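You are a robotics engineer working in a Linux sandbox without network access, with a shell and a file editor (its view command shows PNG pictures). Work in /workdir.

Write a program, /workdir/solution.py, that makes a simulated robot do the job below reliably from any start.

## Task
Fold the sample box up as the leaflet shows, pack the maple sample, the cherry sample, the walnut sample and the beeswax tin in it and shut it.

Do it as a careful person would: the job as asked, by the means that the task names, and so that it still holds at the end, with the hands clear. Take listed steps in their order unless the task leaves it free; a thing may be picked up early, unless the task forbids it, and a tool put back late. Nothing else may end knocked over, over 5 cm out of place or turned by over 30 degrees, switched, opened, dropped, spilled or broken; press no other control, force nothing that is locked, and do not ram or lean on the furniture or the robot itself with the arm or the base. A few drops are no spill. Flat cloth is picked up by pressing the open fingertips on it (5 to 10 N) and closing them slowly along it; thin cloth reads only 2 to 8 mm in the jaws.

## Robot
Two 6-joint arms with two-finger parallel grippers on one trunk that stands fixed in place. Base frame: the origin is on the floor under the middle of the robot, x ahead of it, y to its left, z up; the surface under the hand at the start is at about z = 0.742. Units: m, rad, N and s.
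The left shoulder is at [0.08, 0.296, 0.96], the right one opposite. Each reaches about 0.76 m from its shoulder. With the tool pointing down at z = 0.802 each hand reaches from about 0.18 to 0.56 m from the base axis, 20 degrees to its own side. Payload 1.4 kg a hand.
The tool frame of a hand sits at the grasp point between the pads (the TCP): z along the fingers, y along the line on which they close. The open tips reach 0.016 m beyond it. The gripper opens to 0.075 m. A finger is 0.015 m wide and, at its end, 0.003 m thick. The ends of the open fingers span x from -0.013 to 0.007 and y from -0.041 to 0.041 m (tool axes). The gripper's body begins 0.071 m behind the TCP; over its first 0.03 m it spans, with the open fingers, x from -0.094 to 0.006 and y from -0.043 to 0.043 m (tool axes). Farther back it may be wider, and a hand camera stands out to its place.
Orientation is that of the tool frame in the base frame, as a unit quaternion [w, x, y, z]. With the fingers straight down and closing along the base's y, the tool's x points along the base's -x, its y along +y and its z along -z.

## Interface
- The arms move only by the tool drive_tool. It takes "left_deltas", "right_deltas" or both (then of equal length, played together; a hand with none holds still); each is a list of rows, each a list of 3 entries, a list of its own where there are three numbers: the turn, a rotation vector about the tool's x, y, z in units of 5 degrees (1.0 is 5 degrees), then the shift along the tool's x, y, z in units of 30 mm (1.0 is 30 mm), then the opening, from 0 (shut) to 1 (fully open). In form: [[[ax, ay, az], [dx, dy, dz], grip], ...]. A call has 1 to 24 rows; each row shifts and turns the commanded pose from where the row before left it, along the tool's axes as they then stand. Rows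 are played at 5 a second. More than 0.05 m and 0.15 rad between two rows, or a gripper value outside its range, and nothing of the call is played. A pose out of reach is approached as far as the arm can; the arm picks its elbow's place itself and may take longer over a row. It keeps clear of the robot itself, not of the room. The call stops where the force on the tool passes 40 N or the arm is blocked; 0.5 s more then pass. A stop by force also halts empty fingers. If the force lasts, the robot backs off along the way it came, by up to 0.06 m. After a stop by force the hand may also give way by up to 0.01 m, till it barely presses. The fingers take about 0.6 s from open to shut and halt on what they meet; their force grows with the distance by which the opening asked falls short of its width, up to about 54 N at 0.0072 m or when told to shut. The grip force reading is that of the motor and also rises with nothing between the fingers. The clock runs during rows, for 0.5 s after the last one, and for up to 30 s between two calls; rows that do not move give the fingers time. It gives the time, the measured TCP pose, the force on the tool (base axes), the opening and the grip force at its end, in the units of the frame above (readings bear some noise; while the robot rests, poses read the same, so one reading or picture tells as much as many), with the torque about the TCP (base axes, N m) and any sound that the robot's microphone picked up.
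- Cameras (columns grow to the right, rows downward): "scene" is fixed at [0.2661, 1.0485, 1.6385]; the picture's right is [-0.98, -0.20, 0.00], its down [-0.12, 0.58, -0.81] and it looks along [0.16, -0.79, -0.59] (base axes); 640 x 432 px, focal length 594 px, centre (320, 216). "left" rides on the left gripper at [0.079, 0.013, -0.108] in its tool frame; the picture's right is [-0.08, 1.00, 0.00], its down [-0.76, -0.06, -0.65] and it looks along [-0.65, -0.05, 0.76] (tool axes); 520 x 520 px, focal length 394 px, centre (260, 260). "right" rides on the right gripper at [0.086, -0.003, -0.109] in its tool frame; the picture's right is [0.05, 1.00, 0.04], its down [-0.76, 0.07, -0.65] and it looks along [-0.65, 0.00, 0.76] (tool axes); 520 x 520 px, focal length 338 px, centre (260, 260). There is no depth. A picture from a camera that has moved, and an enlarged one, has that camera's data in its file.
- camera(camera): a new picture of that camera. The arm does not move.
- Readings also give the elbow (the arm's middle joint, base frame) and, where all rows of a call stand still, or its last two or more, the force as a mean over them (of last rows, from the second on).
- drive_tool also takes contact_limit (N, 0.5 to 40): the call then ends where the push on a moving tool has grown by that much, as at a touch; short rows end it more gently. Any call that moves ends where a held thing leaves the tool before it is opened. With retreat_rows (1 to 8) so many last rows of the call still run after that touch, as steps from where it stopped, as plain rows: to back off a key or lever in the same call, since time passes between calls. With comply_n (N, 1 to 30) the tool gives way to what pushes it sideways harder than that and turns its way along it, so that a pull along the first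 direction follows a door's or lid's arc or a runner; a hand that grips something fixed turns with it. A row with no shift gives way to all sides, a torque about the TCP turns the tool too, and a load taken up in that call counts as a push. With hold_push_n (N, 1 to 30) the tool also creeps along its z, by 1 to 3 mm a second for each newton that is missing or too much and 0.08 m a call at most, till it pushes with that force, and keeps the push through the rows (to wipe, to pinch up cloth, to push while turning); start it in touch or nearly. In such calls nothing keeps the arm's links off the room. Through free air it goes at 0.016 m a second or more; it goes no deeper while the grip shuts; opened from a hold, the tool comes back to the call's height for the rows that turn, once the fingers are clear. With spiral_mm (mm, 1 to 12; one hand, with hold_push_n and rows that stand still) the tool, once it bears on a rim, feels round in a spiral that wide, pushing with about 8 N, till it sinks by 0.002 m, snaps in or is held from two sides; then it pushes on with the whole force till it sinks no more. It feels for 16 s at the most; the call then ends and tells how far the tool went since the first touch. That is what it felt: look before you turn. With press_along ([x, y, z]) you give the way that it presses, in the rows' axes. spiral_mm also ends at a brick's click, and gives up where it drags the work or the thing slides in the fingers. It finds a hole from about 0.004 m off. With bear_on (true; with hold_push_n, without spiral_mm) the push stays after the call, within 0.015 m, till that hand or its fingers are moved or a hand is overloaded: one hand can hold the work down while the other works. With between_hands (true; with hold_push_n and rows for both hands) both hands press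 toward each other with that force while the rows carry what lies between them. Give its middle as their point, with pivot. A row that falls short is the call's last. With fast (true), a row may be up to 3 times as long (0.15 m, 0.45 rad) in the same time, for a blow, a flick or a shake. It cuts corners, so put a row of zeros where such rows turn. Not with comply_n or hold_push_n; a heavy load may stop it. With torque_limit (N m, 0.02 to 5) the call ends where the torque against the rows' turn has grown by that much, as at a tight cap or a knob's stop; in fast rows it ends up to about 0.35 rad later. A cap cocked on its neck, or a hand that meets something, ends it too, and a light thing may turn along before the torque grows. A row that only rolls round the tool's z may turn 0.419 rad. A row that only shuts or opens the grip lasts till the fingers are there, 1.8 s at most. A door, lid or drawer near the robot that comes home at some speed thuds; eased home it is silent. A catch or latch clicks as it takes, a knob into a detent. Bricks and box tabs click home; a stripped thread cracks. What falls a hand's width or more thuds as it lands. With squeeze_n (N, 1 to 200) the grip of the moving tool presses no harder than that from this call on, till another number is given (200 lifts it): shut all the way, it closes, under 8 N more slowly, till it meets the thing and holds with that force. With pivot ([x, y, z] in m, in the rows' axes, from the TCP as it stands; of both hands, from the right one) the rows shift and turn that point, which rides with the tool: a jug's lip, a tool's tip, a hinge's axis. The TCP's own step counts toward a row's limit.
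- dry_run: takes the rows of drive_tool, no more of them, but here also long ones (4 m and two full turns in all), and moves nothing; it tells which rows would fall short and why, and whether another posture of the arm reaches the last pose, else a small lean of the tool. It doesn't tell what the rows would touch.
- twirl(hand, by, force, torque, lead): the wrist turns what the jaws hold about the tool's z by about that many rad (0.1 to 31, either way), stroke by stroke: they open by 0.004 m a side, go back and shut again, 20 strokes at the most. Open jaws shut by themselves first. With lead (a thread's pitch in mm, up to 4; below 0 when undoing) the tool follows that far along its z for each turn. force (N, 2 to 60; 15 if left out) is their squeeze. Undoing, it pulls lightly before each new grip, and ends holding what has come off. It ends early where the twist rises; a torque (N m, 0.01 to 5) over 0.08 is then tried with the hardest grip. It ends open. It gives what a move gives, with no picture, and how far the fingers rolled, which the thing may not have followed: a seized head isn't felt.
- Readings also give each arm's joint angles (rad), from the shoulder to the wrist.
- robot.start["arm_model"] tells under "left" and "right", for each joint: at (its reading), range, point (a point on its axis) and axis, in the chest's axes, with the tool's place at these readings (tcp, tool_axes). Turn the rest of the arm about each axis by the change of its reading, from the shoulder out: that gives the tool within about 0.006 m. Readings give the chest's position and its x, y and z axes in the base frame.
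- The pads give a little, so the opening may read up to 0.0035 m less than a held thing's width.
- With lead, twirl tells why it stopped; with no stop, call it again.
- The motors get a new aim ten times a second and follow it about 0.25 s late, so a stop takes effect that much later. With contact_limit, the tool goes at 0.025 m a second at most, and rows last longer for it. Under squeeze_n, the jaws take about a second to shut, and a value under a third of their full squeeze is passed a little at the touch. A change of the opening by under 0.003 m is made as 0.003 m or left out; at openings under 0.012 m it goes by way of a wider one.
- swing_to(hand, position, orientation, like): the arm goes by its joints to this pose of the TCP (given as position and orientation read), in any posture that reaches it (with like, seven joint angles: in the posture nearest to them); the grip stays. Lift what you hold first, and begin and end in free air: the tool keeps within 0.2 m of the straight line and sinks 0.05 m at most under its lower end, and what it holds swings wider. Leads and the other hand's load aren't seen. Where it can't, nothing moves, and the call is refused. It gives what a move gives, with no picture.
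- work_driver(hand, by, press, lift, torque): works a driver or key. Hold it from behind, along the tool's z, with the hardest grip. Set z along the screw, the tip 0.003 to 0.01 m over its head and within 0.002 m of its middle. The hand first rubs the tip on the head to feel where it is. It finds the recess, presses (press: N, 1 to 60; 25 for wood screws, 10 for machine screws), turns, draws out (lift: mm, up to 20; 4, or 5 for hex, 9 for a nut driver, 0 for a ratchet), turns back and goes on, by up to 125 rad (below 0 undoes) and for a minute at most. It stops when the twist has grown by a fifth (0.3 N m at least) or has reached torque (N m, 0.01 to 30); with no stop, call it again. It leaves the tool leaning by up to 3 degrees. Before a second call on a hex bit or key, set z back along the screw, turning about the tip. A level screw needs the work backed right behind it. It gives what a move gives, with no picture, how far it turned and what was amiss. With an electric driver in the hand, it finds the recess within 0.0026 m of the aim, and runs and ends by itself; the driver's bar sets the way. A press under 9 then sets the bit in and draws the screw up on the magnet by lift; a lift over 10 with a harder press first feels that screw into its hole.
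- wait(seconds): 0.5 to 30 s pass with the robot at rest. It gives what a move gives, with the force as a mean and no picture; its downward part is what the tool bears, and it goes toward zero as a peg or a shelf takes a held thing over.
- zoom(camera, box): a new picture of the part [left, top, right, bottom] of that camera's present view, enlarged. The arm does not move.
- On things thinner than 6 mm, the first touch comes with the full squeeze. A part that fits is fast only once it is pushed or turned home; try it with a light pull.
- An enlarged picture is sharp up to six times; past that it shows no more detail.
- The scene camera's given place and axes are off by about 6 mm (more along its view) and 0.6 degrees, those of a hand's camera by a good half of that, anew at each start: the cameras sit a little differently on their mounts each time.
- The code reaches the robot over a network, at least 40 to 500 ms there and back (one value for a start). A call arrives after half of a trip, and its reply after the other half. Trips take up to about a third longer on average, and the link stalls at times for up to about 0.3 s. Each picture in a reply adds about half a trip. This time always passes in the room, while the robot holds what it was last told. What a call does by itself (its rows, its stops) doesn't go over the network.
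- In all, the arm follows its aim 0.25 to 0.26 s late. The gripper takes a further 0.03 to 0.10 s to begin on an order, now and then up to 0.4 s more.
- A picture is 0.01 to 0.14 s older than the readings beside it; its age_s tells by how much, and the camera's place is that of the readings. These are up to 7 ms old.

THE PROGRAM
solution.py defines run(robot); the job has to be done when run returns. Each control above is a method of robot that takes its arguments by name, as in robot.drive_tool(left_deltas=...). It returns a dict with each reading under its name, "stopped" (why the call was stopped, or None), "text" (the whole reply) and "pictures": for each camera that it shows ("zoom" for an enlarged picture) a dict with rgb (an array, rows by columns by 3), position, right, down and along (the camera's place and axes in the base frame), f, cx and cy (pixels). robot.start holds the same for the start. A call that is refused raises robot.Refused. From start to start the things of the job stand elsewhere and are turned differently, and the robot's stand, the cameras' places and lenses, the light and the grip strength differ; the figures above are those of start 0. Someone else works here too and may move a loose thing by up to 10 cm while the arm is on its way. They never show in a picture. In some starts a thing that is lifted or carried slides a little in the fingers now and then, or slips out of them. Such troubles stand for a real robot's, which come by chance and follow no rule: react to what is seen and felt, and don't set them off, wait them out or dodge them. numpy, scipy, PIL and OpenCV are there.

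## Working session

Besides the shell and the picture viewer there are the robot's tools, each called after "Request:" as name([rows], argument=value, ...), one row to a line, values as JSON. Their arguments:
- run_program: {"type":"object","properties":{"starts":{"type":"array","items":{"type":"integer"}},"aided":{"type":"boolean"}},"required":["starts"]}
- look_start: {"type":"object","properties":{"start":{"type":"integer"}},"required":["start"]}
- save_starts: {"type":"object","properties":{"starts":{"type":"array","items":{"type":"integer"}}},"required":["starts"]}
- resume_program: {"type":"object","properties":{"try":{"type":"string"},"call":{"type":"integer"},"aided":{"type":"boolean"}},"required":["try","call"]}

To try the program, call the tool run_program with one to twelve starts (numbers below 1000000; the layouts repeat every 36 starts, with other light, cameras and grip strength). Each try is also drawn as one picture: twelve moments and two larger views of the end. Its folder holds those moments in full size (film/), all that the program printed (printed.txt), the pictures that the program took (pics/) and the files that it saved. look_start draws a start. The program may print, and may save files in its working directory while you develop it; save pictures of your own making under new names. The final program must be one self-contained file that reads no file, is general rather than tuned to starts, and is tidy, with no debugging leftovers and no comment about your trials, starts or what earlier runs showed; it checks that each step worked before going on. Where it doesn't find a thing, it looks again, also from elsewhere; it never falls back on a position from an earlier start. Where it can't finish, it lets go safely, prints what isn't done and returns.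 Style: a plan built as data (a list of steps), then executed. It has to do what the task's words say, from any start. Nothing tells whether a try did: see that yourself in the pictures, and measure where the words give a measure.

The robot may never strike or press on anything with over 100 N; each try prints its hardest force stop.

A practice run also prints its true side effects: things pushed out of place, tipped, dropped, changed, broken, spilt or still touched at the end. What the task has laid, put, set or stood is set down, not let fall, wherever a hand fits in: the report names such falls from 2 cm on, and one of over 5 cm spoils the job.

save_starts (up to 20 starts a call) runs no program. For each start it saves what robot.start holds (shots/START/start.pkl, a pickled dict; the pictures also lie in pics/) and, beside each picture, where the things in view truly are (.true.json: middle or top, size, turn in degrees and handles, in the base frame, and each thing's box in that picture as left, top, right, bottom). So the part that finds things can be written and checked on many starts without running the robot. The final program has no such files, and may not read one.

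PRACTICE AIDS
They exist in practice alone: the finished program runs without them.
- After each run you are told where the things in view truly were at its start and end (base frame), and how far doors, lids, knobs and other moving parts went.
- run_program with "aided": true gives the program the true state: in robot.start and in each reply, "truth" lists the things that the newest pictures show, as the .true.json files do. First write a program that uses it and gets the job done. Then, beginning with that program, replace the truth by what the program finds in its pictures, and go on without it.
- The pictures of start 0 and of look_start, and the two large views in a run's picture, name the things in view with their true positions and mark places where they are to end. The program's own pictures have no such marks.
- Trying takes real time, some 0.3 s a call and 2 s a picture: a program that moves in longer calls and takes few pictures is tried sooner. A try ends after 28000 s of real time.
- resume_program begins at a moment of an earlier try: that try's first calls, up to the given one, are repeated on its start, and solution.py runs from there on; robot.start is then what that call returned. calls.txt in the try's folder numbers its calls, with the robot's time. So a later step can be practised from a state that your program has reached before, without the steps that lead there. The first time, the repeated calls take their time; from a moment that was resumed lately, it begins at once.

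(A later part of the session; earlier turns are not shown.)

View /tmp/m0.png

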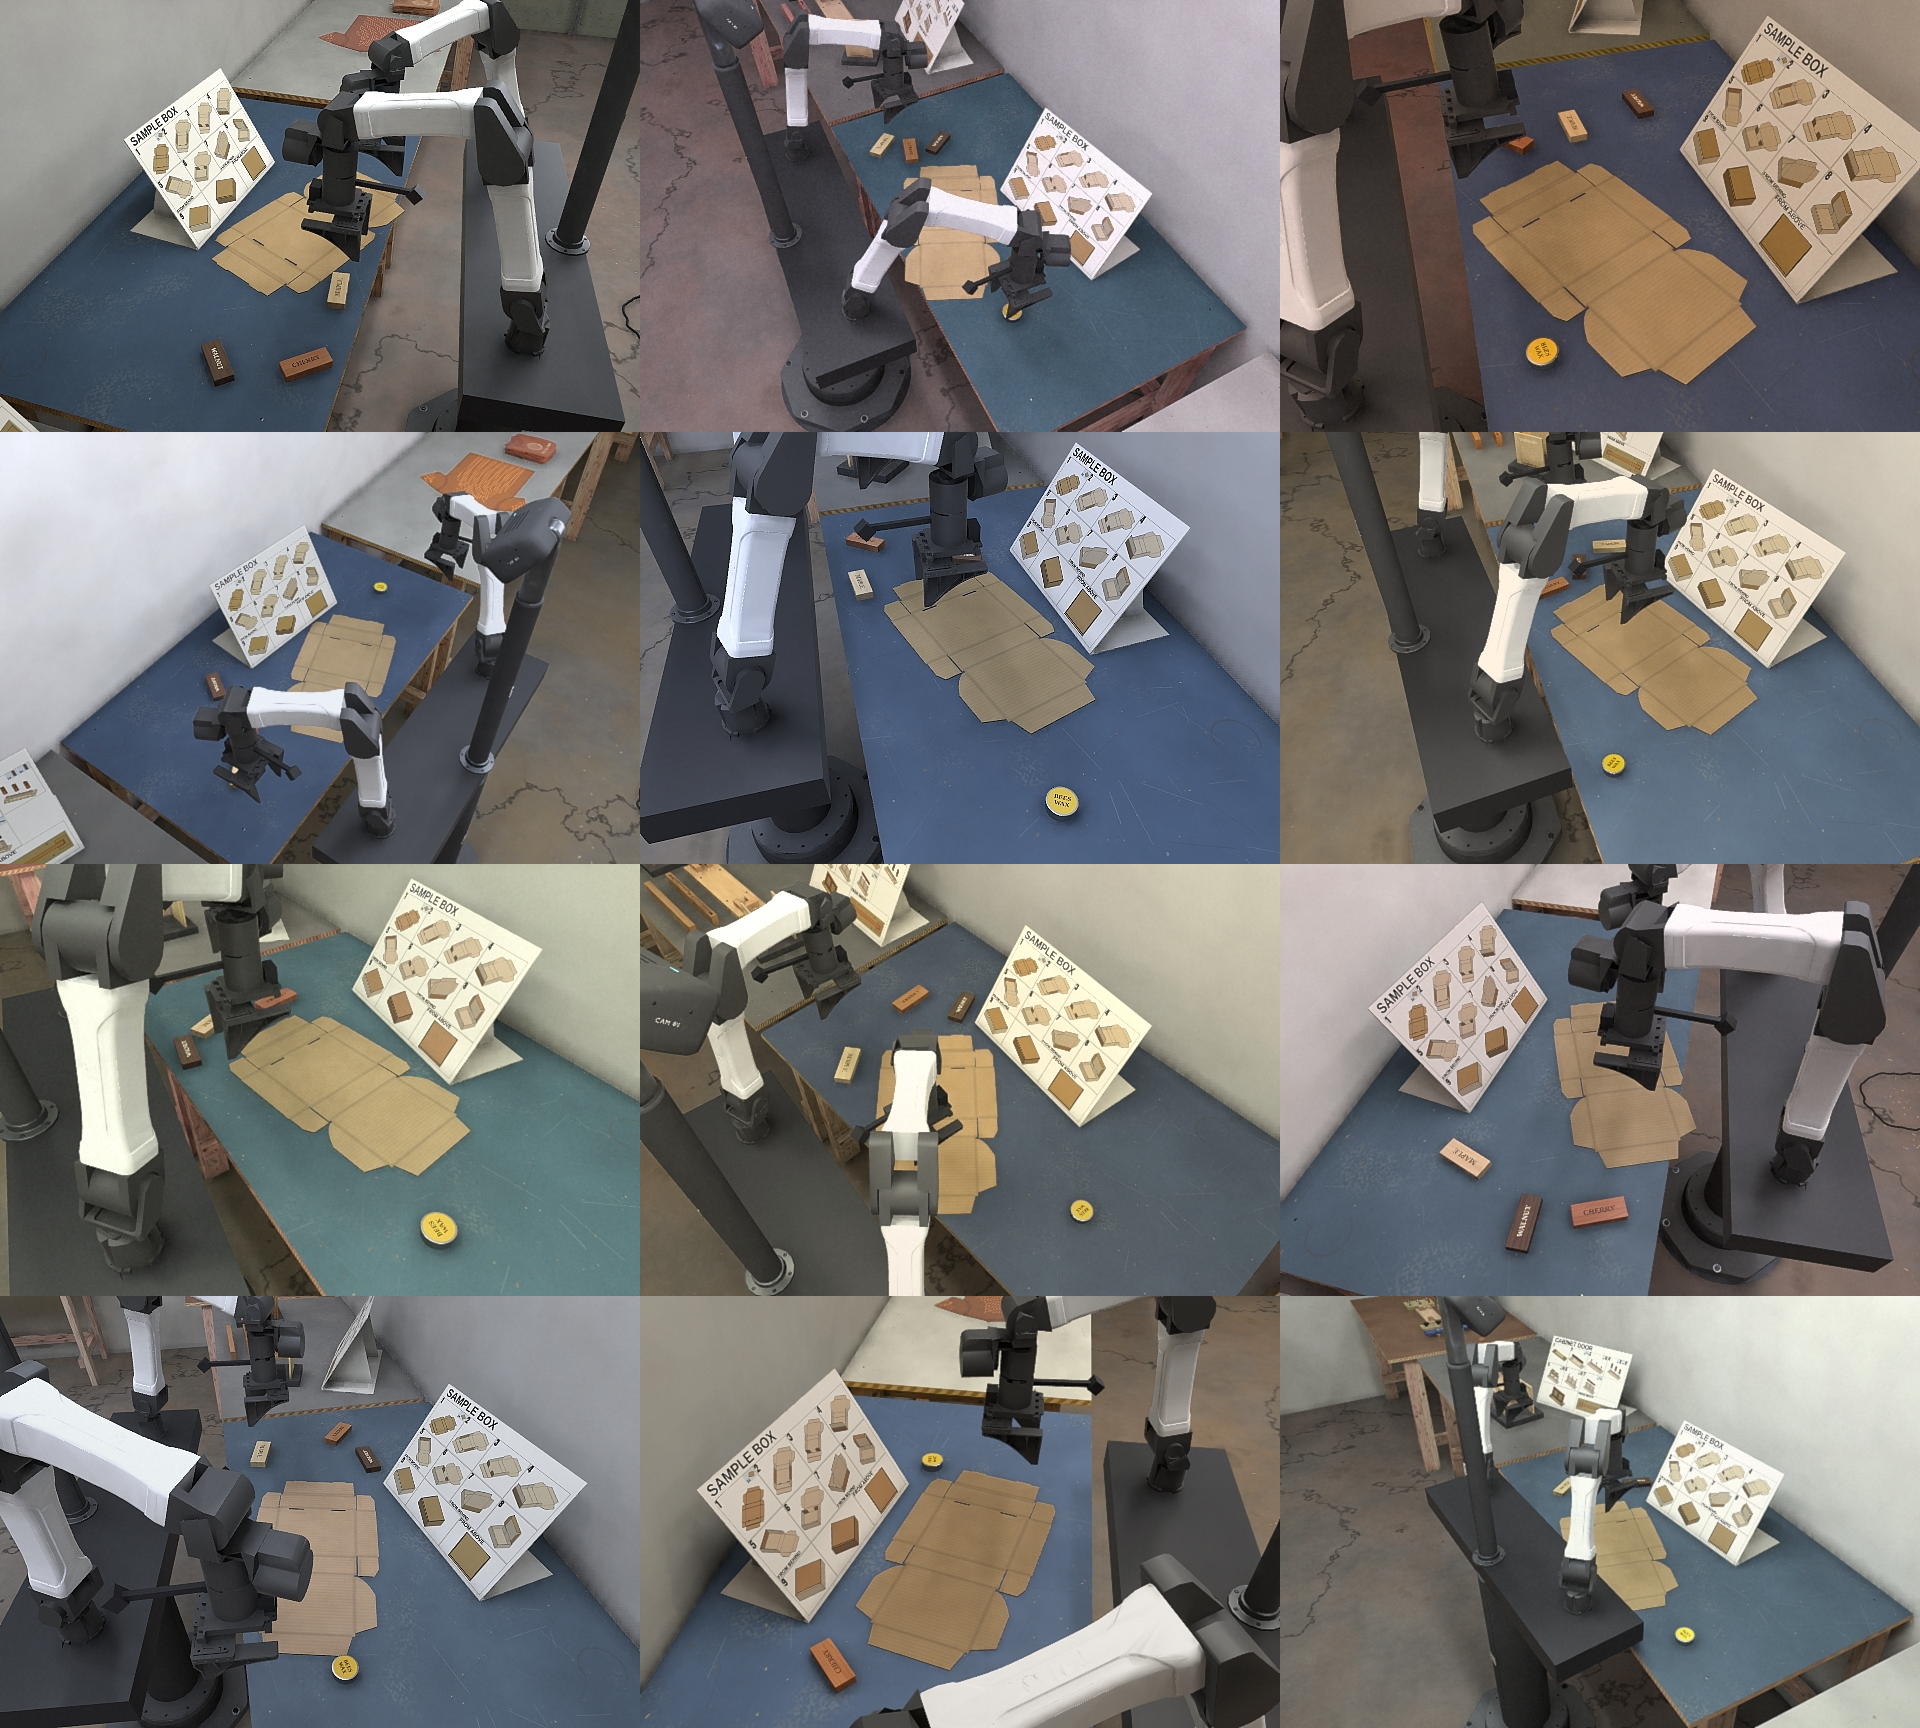

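Request:
run_program(starts=[2])

```text
start 2: the program ran to its end; ended at 7 s after 15 calls; force stops 0; side effects: none; picture: runs/003_start2/film.png
truly, at the start (base frame, m): sample box middle [0.441, -0.019, 0.737], turned -159.0 degrees; maple sample middle [0.522, 0.287, 0.744], turned 90.0 degrees; sample box inside top [0.442, -0.02, 0.739], turned -159.0 degrees; cherry sample middle [0.386, 0.282, 0.744], turned -52.0 degrees; walnut sample middle [0.685, 0.321, 0.744], turned 93.0 degrees; beeswax tin middle [0.312, -0.243, 0.745], turned -84.0 degrees; sample box right side middle [0.327, -0.062, 0.737], turned to 0.0 degrees (shut 90.0, open 0.0); sample box right front ear middle [0.289, 0.039, 0.737], turned to -0.0 degrees (shut 90.0, open 0.0); sample box inner wall middle [0.383, 0.135, 0.737], turned to -0.0 degrees (shut 90.0, open 0.0); sample box wall top middle [0.393, 0.109, 0.737], turned to -0.0 degrees (shut 90.0, open 0.0); sample box right back ear middle [0.365, -0.162, 0.737], turned to 0.0 degrees (shut 90.0, open 0.0); sample box front wall middle [0.403, 0.082, 0.737], turned to -0.0 degrees (shut 90.0, open 0.0); sample box left front ear middle [0.517, 0.125, 0.737], turned to -0.0 degrees (shut 90.0, open 0.0); sample box back wall middle [0.479, -0.119, 0.737], turned to -0.0 degrees (shut 90.0, open 0.0); sample box right lid wing middle [0.412, -0.257, 0.737], turned to 0.0 degrees (shut 90.0, open 0.0); sample box left side middle [0.555, 0.025, 0.737], turned to 0.0 degrees (shut 90.0, open 0.0)
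truly, at the end (base frame, m): sample box middle [0.441, -0.019, 0.737], turned -159.0 degrees; maple sample middle [0.522, 0.287, 0.744], turned 90.0 degrees; sample box inside top [0.442, -0.02, 0.739], turned -159.0 degrees; cherry sample middle [0.386, 0.282, 0.744], turned -52.0 degrees; walnut sample middle [0.685, 0.321, 0.744], turned 93.0 degrees; beeswax tin middle [0.312, -0.243, 0.745], turned -84.0 degrees; sample box right side middle [0.327, -0.062, 0.737], turned to 0.0 degrees (shut 90.0, open 0.0); sample box right front ear middle [0.289, 0.039, 0.737], turned to -0.0 degrees (shut 90.0, open 0.0); sample box inner wall middle [0.383, 0.135, 0.737], turned to -0.0 degrees (shut 90.0, open 0.0); sample box wall top middle [0.393, 0.109, 0.737], turned to -0.0 degrees (shut 90.0, open 0.0); sample box right back ear middle [0.365, -0.162, 0.737], turned to 0.0 degrees (shut 90.0, open 0.0); sample box front wall middle [0.403, 0.082, 0.737], turned to -0.0 degrees (shut 90.0, open 0.0); sample box left front ear middle [0.517, 0.125, 0.737], turned to -0.0 degrees (shut 90.0, open 0.0); sample box back wall middle [0.479, -0.119, 0.737], turned to -0.0 degrees (shut 90.0, open 0.0); sample box right lid wing middle [0.412, -0.257, 0.737], turned to 0.0 degrees (shut 90.0, open 0.0); sample box left side middle [0.555, 0.025, 0.737], turned to 0.0 degrees (shut 90.0, open 0.0)
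truly, parts that move: sample box right side turns from 90 (shut) to 0 (open) degrees: 0 at the start, 0 to 0 on the way, 0 at the end; sample box right front ear turns from 90 (shut) to 0 (open) degrees: -0 at the start, -0 to -0 on the way, -0 at the end; sample box inner wall turns from 90 (shut) to 0 (open) degrees: -0 at the start, -0 to -0 on the way, -0 at the end; sample box wall top turns from 90 (shut) to 0 (open) degrees: -0 at the start, -0 to -0 on the way, -0 at the end; sample box right back ear turns from 90 (shut) to 0 (open) degrees: 0 at the start, 0 to 0 on the way, 0 at the end; sample box front wall turns from 90 (shut) to 0 (open) degrees: -0 at the start, -0 to -0 on the way, -0 at the end; sample box left front ear turns from 90 (shut) to 0 (open) degrees: -0 at the start, -0 to -0 on the way, -0 at the end; sample box back wall turns from 90 (shut) to 0 (open) degrees: -0 at the start, -0 to -0 on the way, -0 at the end
 -0.7224]), 'along': array([ 0.2359,  0.6828, -0.6915]), 'f': 3192.2, 'cx': -544.0, 'cy': 626.4, 'age_s': 0.062}
5.40 times; it has an f, cx and cy of its own (432, 640, 3) {'position': array([ 0.2345, -0.721 ,  1.4661]), 'right': array([ 0.9452, -0.3266,  0.    ]), 'down': array([-0.2258, -0.6536, -0.7224]), 'along': array([ 0.2359,  0.6828, -0.6915]), 'f': 3192.2, 'cx': -760.0, 'cy': 464.4, 'age_s': 0.064}
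5.40 times; it has an f, cx and cy of its own (432, 640, 3) {'position': array([ 0.2345, -0.721 ,  1.4661]), 'right': array([ 0.9452, -0.3266,  0.    ]), 'down': array([-0.2258, -0.6536, -0.7224]), 'along': array([ 0.2359,  0.6828, -0.6915]), 'f': 3192.2, 'cx': -949.0, 'cy': 248.4, 'age_s': 0.112}
6.17 times; it has an f, cx and cy of its own (432, 640, 3) {'position': array([ 0.2345, -0.721 ,  1.4661]), 'right': array([ 0.9452, -0.3266,  0.    ]), 'down': array([-0.2258, -0.6536, -0.7224]), 'along': array([ 0.2359,  0.6828, -0.6915]), 'f': 3648.3, 'cx': -389.7, 'cy': 654.2, 'age_s': 0.047}
5.40 times; it has an f, cx and cy of its own (432, 640, 3) {'position': array([ 0.2345, -0.721 ,  1.4661]), 'right': array([ 0.9452, -0.3266,  0.    ]), 'down': array([-0.2258, -0.6536, -0.7224]), 'along': array([ 0.2359,  0.6828, -0.6915]), 'f': 3192.2, 'cx': -463.0, 'cy': 356.4, 'age_s': 0.048}
4.32 times; it has an f, cx and cy of its own (432, 640, 3) {'position': array([ 0.2345, -0.721 ,  1.4661]), 'right': array([ 0.9452, -0.3266,  0.    ]), 'down': array([-0.2258, -0.6536, -0.7224]), 'along': array([ 0.2359,  0.6828, -0.6915]), 'f': 2553.8, 'cx': -500.8, 'cy': 112.3, 'age_s': 0.107}
1.66 times; it has an f, cx and cy of its own (432, 640, 3) {'position': array([ 0.2345, -0.721 ,  1.4661]), 'right': array([ 0.9452, -0.3266,  0.    ]), 'down': array([-0.2258, -0.6536, -0.7224]), 'along': array([ 0.2359,  0.6828, -0.6915]), 'f': 982.2, 'cx': 295.1, 'cy': 126.3, 'age_s': 0.098}
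2.70 times; it has an f, cx and cy of its own (432, 640, 3) {'position': array([ 0.2345, -0.721 ,  1.4661]), 'right': array([ 0.9452, -0.3266,  0.    ]), 'down': array([-0.2258, -0.6536, -0.7224]), 'along': array([ 0.2359,  0.6828, -0.6915]), 'f': 1596.1, 'cx': 482.0, 'cy': 205.2, 'age_s': 0.11}
2.54 times; it has an f, cx and cy of its own (432, 640, 3) {'position': array([ 0.2345, -0.721 ,  1.4661]), 'right': array([ 0.9452, -0.3266,  0.    ]), 'down': array([-0.2258, -0.6536, -0.7224]), 'along': array([ 0.2359,  0.6828, -0.6915]), 'f': 1502.2, 'cx': 167.5, 'cy': -35.6, 'age_s': 0.112}
```

```bash
cd /workdir; ls runs/003_start2 runs/003_start2/pics runs/003_start2/film; cat runs/003_start2/calls.txt | head -3; mkdir -p tools; cat > tools/mont.py <<'E'
import sys
from PIL import Image, ImageDraw
out=sys.argv[1]; cols=int(sys.argv[2]); sc=float(sys.argv[3]); fs=sys.argv[4:]
ims=[Image.open(f).convert('RGB') for f in fs]
ims=[i.resize((int(i.width*sc),int(i.height*sc)),Image.LANCZOS) for i in ims]
w=max(i.width for i in ims);h=max(i.height for i in ims)
rows=(len(ims)+cols-1)//cols
M=Image.new('RGB',(w*cols,h*rows))
d=ImageDraw.Draw(M)
for k,i in enumerate(ims):
    M.paste(i,((k%cols)*w,(k//cols)*h)); d.text(((k%cols)*w+3,(k//cols)*h+3),fs[k].split('/')[-1],fill=(255,255,0))
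M.save(out)
E
P=runs/003_start2/pics; python3 tools/mont.py /tmp/m.png 3 1 $(ls $P/*zoom*.png | head -12); python3 tools/mont.py /tmp/m2.png 3 1 $(ls $P/*zoom*.png | tail -3)
```

```text
runs/003_start2:
calls.txt
film
film.png
pics
printed.txt
solution.py

runs/003_start2/film:
00_0s.png
01_0s.png
02_0s.png
03_5s.png
04_5s.png
05_5s.png
06_5s.png
07_5s.png
08_5s.png
09_7s.png
10_7s.png
11_7s.png

runs/003_start2/pics:
000_left.json
000_left.png
000_right.json
000_right.png
000_scene.json
000_scene.png
001_zoom.json
001_zoom.png
002_zoom.json
002_zoom.png
003_zoom.json
003_zoom.png
004_zoom.json
004_zoom.png
005_zoom.json
005_zoom.png
006_zoom.json
006_zoom.png
007_zoom.json
007_zoom.png
008_zoom.json
008_zoom.png
009_zoom.json
009_zoom.png
010_zoom.json
010_zoom.png
011_zoom.json
011_zoom.png
012_zoom.json
012_zoom.png
014_zoom.json
014_zoom.png
015_zoom.json
015_zoom.png
016_zoom.json
016_zoom.png
1 0.2 s zoom
2 0.6 s zoom
3 1.1 s zoom
```

View /tmp/m.png

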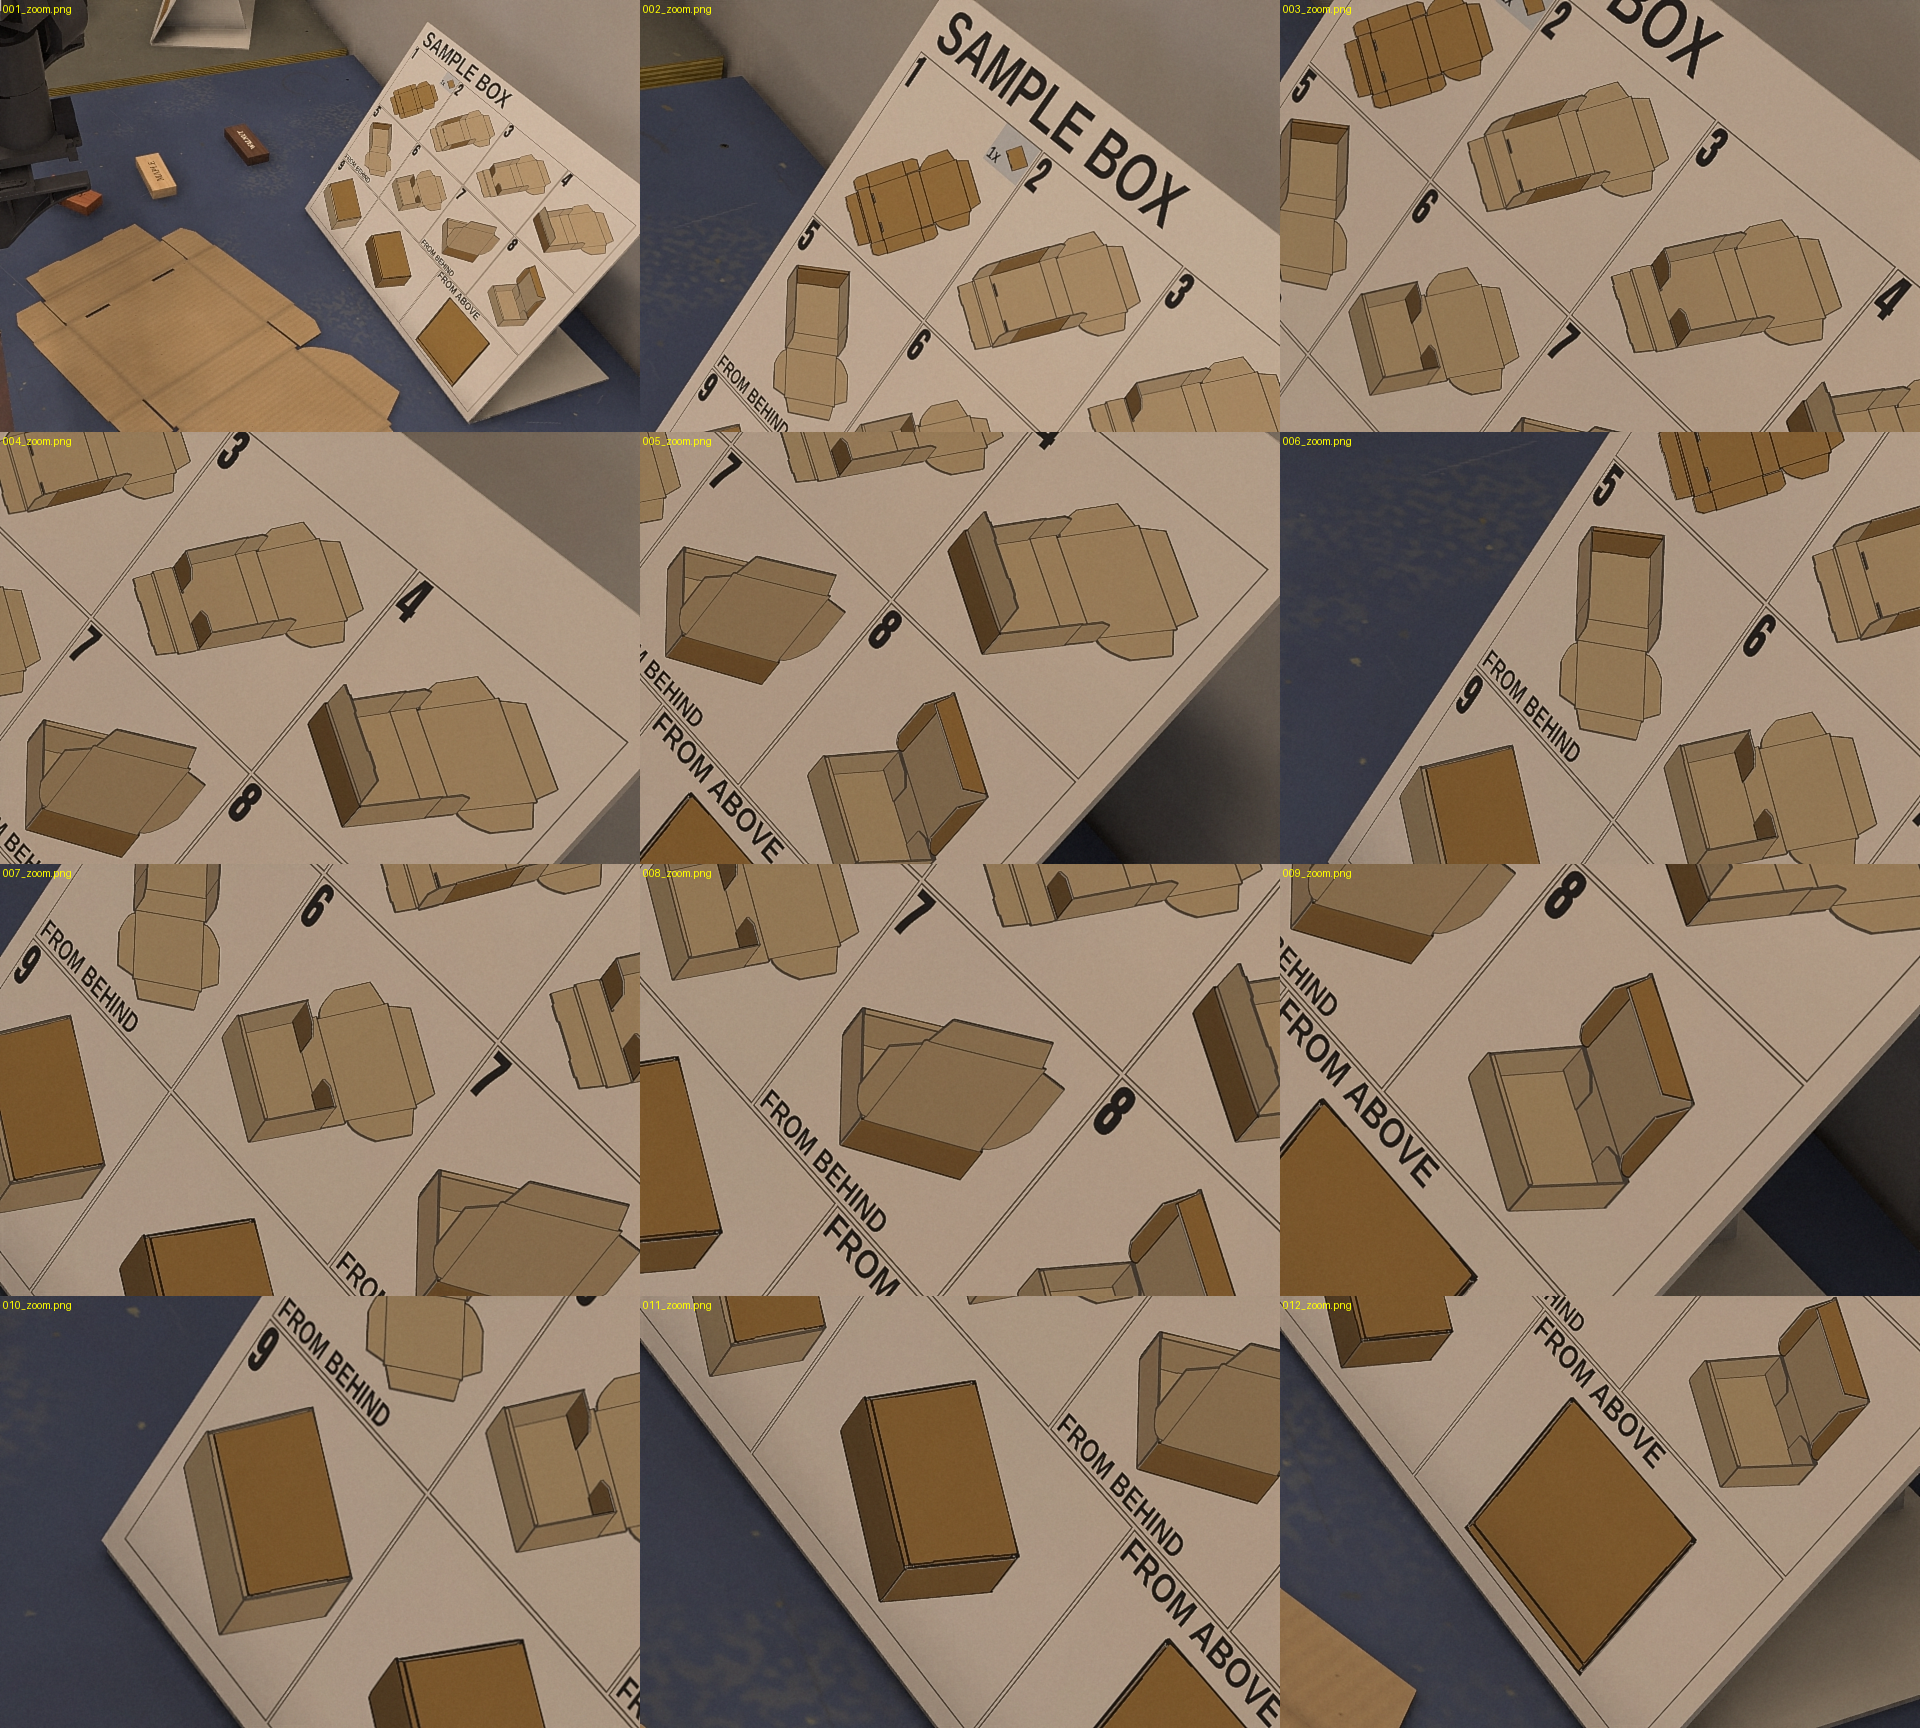

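View /tmp/m2.png

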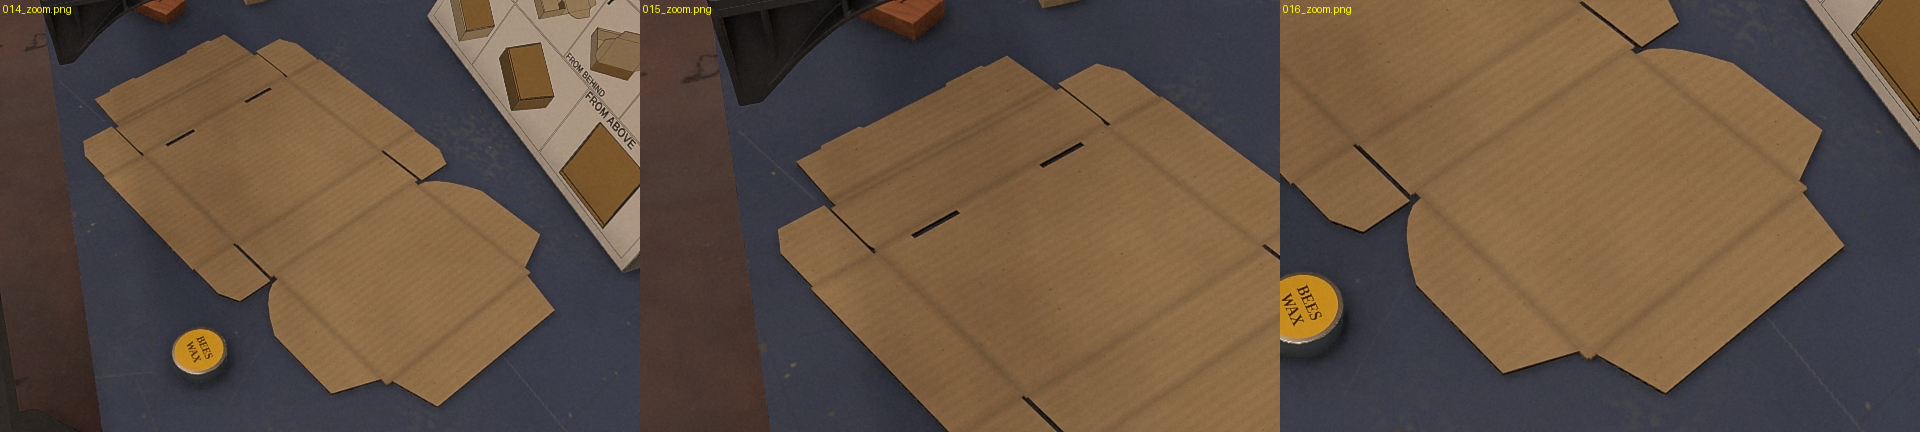

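```bash
cd /workdir; cat > solution.py <<'E'
import numpy as np, time
def run(robot):
    def show(tag,r):
        print(tag, r['clock'], r['left_position'], r['left_orientation'], r['left_force'], r['left_joint angles'], r['stopped'], list(r['pictures']), round(time.time()-t0,1))
    t0=time.time()
    show('start',robot.start)
    Z=[[0,0,0],[0,0,0],1]
    r=robot.drive_tool(left_deltas=[Z]); print(r['text']); print(r.keys()); show('zero',r)
    for k in range(3):
        r=robot.drive_tool(left_deltas=[[[0,0,0],[-1,0,0],1]]); show('x',r)
    for k in range(3):
        r=robot.drive_tool(left_deltas=[Z]); show('zero',r)
    for k in range(8):
        r=robot.drive_tool(left_deltas=[[[0,0,0],[0,0,1/30],1]]); show('1mm down',r)
    for k in range(8):
        r=robot.drive_tool(left_deltas=[[[0,0,0],[0,0,-1/30],1]]); show('1mm up',r)
    for k in range(8):
        r=robot.drive_tool(left_deltas=[[[0,0,0],[0,1/30,0],1]]); show('1mm y',r)
    for k in range(3):
        r=robot.drive_tool(left_deltas=[[[0,0,0],[1,0,0],1]]); show('-x',r)
    r=robot.dry_run(left_deltas=[[[0,0,0],[-20,0,0],1]]); print(r)
    r=robot.wait(seconds=1); print(r['text'])
    r=robot.camera(camera='left'); print(r['text'], r.keys()); print(r.get('truth'))
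    print(time.time()-t0)
    r=robot.swing_to(hand='left',position=[0.35,0.1,0.85],orientation=[0,0,1,0]); print(r['text']); print(time.time()-t0)
E
```

```text
(no output)
```

Request:
run_program(starts=[2], aided=true)

```text
start 2: the program ran to its end; ended at 38 s after 38 calls; force stops 0; side effects: none; picture: runs/004_start2/film.png
truly, at the start (base frame, m): sample box middle [0.441, -0.019, 0.737], turned -159.0 degrees; maple sample middle [0.522, 0.287, 0.744], turned 90.0 degrees; sample box inside top [0.442, -0.02, 0.739], turned -159.0 degrees; cherry sample middle [0.386, 0.282, 0.744], turned -52.0 degrees; walnut sample middle [0.685, 0.321, 0.744], turned 93.0 degrees; beeswax tin middle [0.312, -0.243, 0.745], turned -84.0 degrees; sample box right side middle [0.327, -0.062, 0.737], turned to 0.0 degrees (shut 90.0, open 0.0); sample box right front ear middle [0.289, 0.039, 0.737], turned to -0.0 degrees (shut 90.0, open 0.0); sample box inner wall middle [0.383, 0.135, 0.737], turned to -0.0 degrees (shut 90.0, open 0.0); sample box wall top middle [0.393, 0.109, 0.737], turned to -0.0 degrees (shut 90.0, open 0.0); sample box right back ear middle [0.365, -0.162, 0.737], turned to 0.0 degrees (shut 90.0, open 0.0); sample box front wall middle [0.403, 0.082, 0.737], turned to -0.0 degrees (shut 90.0, open 0.0); sample box left front ear middle [0.517, 0.125, 0.737], turned to -0.0 degrees (shut 90.0, open 0.0); sample box back wall middle [0.479, -0.119, 0.737], turned to -0.0 degrees (shut 90.0, open 0.0); sample box right lid wing middle [0.412, -0.257, 0.737], turned to 0.0 degrees (shut 90.0, open 0.0); sample box left side middle [0.555, 0.025, 0.737], turned to 0.0 degrees (shut 90.0, open 0.0)
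truly, at the end (base frame, m): sample box middle [0.441, -0.019, 0.737], turned -159.0 degrees; maple sample middle [0.522, 0.287, 0.744], turned 90.0 degrees; sample box inside top [0.442, -0.02, 0.739], turned -159.0 degrees; cherry sample middle [0.386, 0.282, 0.744], turned -52.0 degrees; walnut sample middle [0.685, 0.321, 0.744], turned 93.0 degrees; beeswax tin middle [0.312, -0.243, 0.745], turned -84.0 degrees; sample box wall top middle [0.393, 0.109, 0.737], turned to -0.0 degrees (shut 90.0, open 0.0); sample box inner wall middle [0.383, 0.135, 0.737], turned to -0.0 degrees (shut 90.0, open 0.0); sample box front wall middle [0.403, 0.082, 0.737], turned to -0.0 degrees (shut 90.0, open 0.0); sample box right front ear middle [0.289, 0.039, 0.737], turned to -0.0 degrees (shut 90.0, open 0.0); sample box right side middle [0.327, -0.062, 0.737], turned to 0.0 degrees (shut 90.0, open 0.0); sample box left front ear middle [0.517, 0.125, 0.737], turned to -0.0 degrees (shut 90.0, open 0.0); sample box left side middle [0.555, 0.025, 0.737], turned to 0.0 degrees (shut 90.0, open 0.0); sample box back wall middle [0.479, -0.119, 0.737], turned to -0.0 degrees (shut 90.0, open 0.0); sample box right back ear middle [0.365, -0.162, 0.737], turned to 0.0 degrees (shut 90.0, open 0.0); sample box left back ear middle [0.593, -0.075, 0.737], turned to 0.0 degrees (shut 90.0, open 0.0)
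truly, parts that move: sample box right side turns from 90 (shut) to 0 (open) degrees: 0 at the start, 0 to 0 on the way, 0 at the end; sample box right front ear turns from 90 (shut) to 0 (open) degrees: -0 at the start, -0 to -0 on the way, -0 at the end; sample box inner wall turns from 90 (shut) to 0 (open) degrees: -0 at the start, -0 to -0 on the way, -0 at the end; sample box wall top turns from 90 (shut) to 0 (open) degrees: -0 at the start, -0 to -0 on the way, -0 at the end; sample box right back ear turns from 90 (shut) to 0 (open) degrees: 0 at the start, 0 to 0 on the way, 0 at the end; sample box front wall turns from 90 (shut) to 0 (open) degrees: -0 at the start, -0 to -0 on the way, -0 at the end; sample box left front ear turns from 90 (shut) to 0 (open) degrees: -0 at the start, -0 to -0 on the way, -0 at the end; sample box back wall turns from 90 (shut) to 0 (open) degrees: -0 at the start, -0 to -0 on the way, -0 at the end
s', 'axis': [0.94, 0.35, 0.0], 'pivot': [0.299, 0.011, 0.737], 'now': -0.0, 'shut_open': [90.0, 0.0]}, {'name': 'sample box inner wall', 'centre': [0.383, 0.135, 0.737], 'handles': [[0.377, 0.151, 0.737]], 'moves': 'turns', 'axis': [0.94, 0.35, 0.0], 'pivot': [0.392, 0.112, 0.737], 'now': -0.0, 'shut_open': [90.0, 0.0]}, {'name': 'sample box wall top', 'centre': [0.393, 0.109, 0.737], 'moves': 'turns', 'axis': [0.94, 0.35, 0.0], 'pivot': [0.394, 0.105, 0.737], 'now': -0.0, 'shut_open': [90.0, 0.0]}, {'name': 'sample box right back ear', 'centre': [0.365, -0.162, 0.737], 'handles': [[0.377, -0.181, 0.737]], 'moves': 'turns', 'axis': [-0.94, -0.35, 0.0], 'pivot': [0.354, -0.135, 0.737], 'now': 0.0, 'shut_open': [90.0, 0.0]}, {'name': 'sample box front wall', 'centre': [0.403, 0.082, 0.737], 'moves': 'turns', 'axis': [0.94, 0.35, 0.0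], 'pivot': [0.412, 0.058, 0.737], 'now': -0.0, 'shut_open': [90.0, 0.0]}, {'name': 'sample box back wall', 'centre': [0.479, -0.119, 0.737], 'moves': 'turns', 'axis': [-0.94, -0.35, 0.0], 'pivot': [0.47, -0.095, 0.737], 'now': -0.0, 'shut_open': [90.0, 0.0]}, {'name': 'sample box left front ear', 'centre': [0.517, 0.125, 0.737], 'handles': [[0.5, 0.143, 0.737]], 'moves': 'turns', 'axis': [0.94, 0.35, 0.0], 'pivot': [0.528, 0.098, 0.737], 'now': -0.0, 'shut_open': [90.0, 0.0]}, {'name': 'sample box right lid wing', 'centre': [0.412, -0.257, 0.737], 'handles': [[0.402, -0.273, 0.737]], 'moves': 'turns', 'axis': [-0.35, 0.94, 0.0], 'pivot': [0.429, -0.247, 0.737], 'now': 0.0, 'shut_open': [90.0, 0.0]}, {'name': 'sample box left side', 'centre': [0.555, 0.025, 0.737], 'moves': 'turns', 'axis': [0.35, -0.94, 0.0], 'pivot': [0.531, 0.016, 0.737], 'now': 0.0, 'shut_open': [90.0, 0.0]}]
17.14249086380005
clock: 38.1
left_position: [0.3496, 0.0994, 0.8492]
left_orientation: [0.0, 0.004, 1.0, -0.002]
left_force: [-4.8, 2.5, -1.1]
left_wrist_torque: [0.02, 0.09, -0.06]
left_finger_gap: 0.0749
left_gripper_force: 0.1
left_joint angles: [0.541, 0.541, 0.0, 1.663, 0.935, 1.567, 0.534]
left_elbow: [0.1939, 0.22, 1.186]
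right_position: [0.2683, -0.0417, 0.967]
right_orientation: [-0.006, -0.003, 1.0, -0.01]
right_force: [1.3, 1.1, 1.0]
right_wrist_torque: [-0.01, -0.03, 0.02]
right_finger_gap: 0.0749
right_gripper_force: 0.0
right_joint angles: [0.799, 0.365, 0.0, 1.445, 1.353, 1.576, 0.796]
right_elbow: [0.14, -0.218, 1.2071]
chest position: [-0.0, 0.0001, 0.96]
chest axes: [[1.0, 0.0, 0.0], [0.0, 1.0, 0.0], [0.0, 0.0, 1.0]]
17.786603212356567
```

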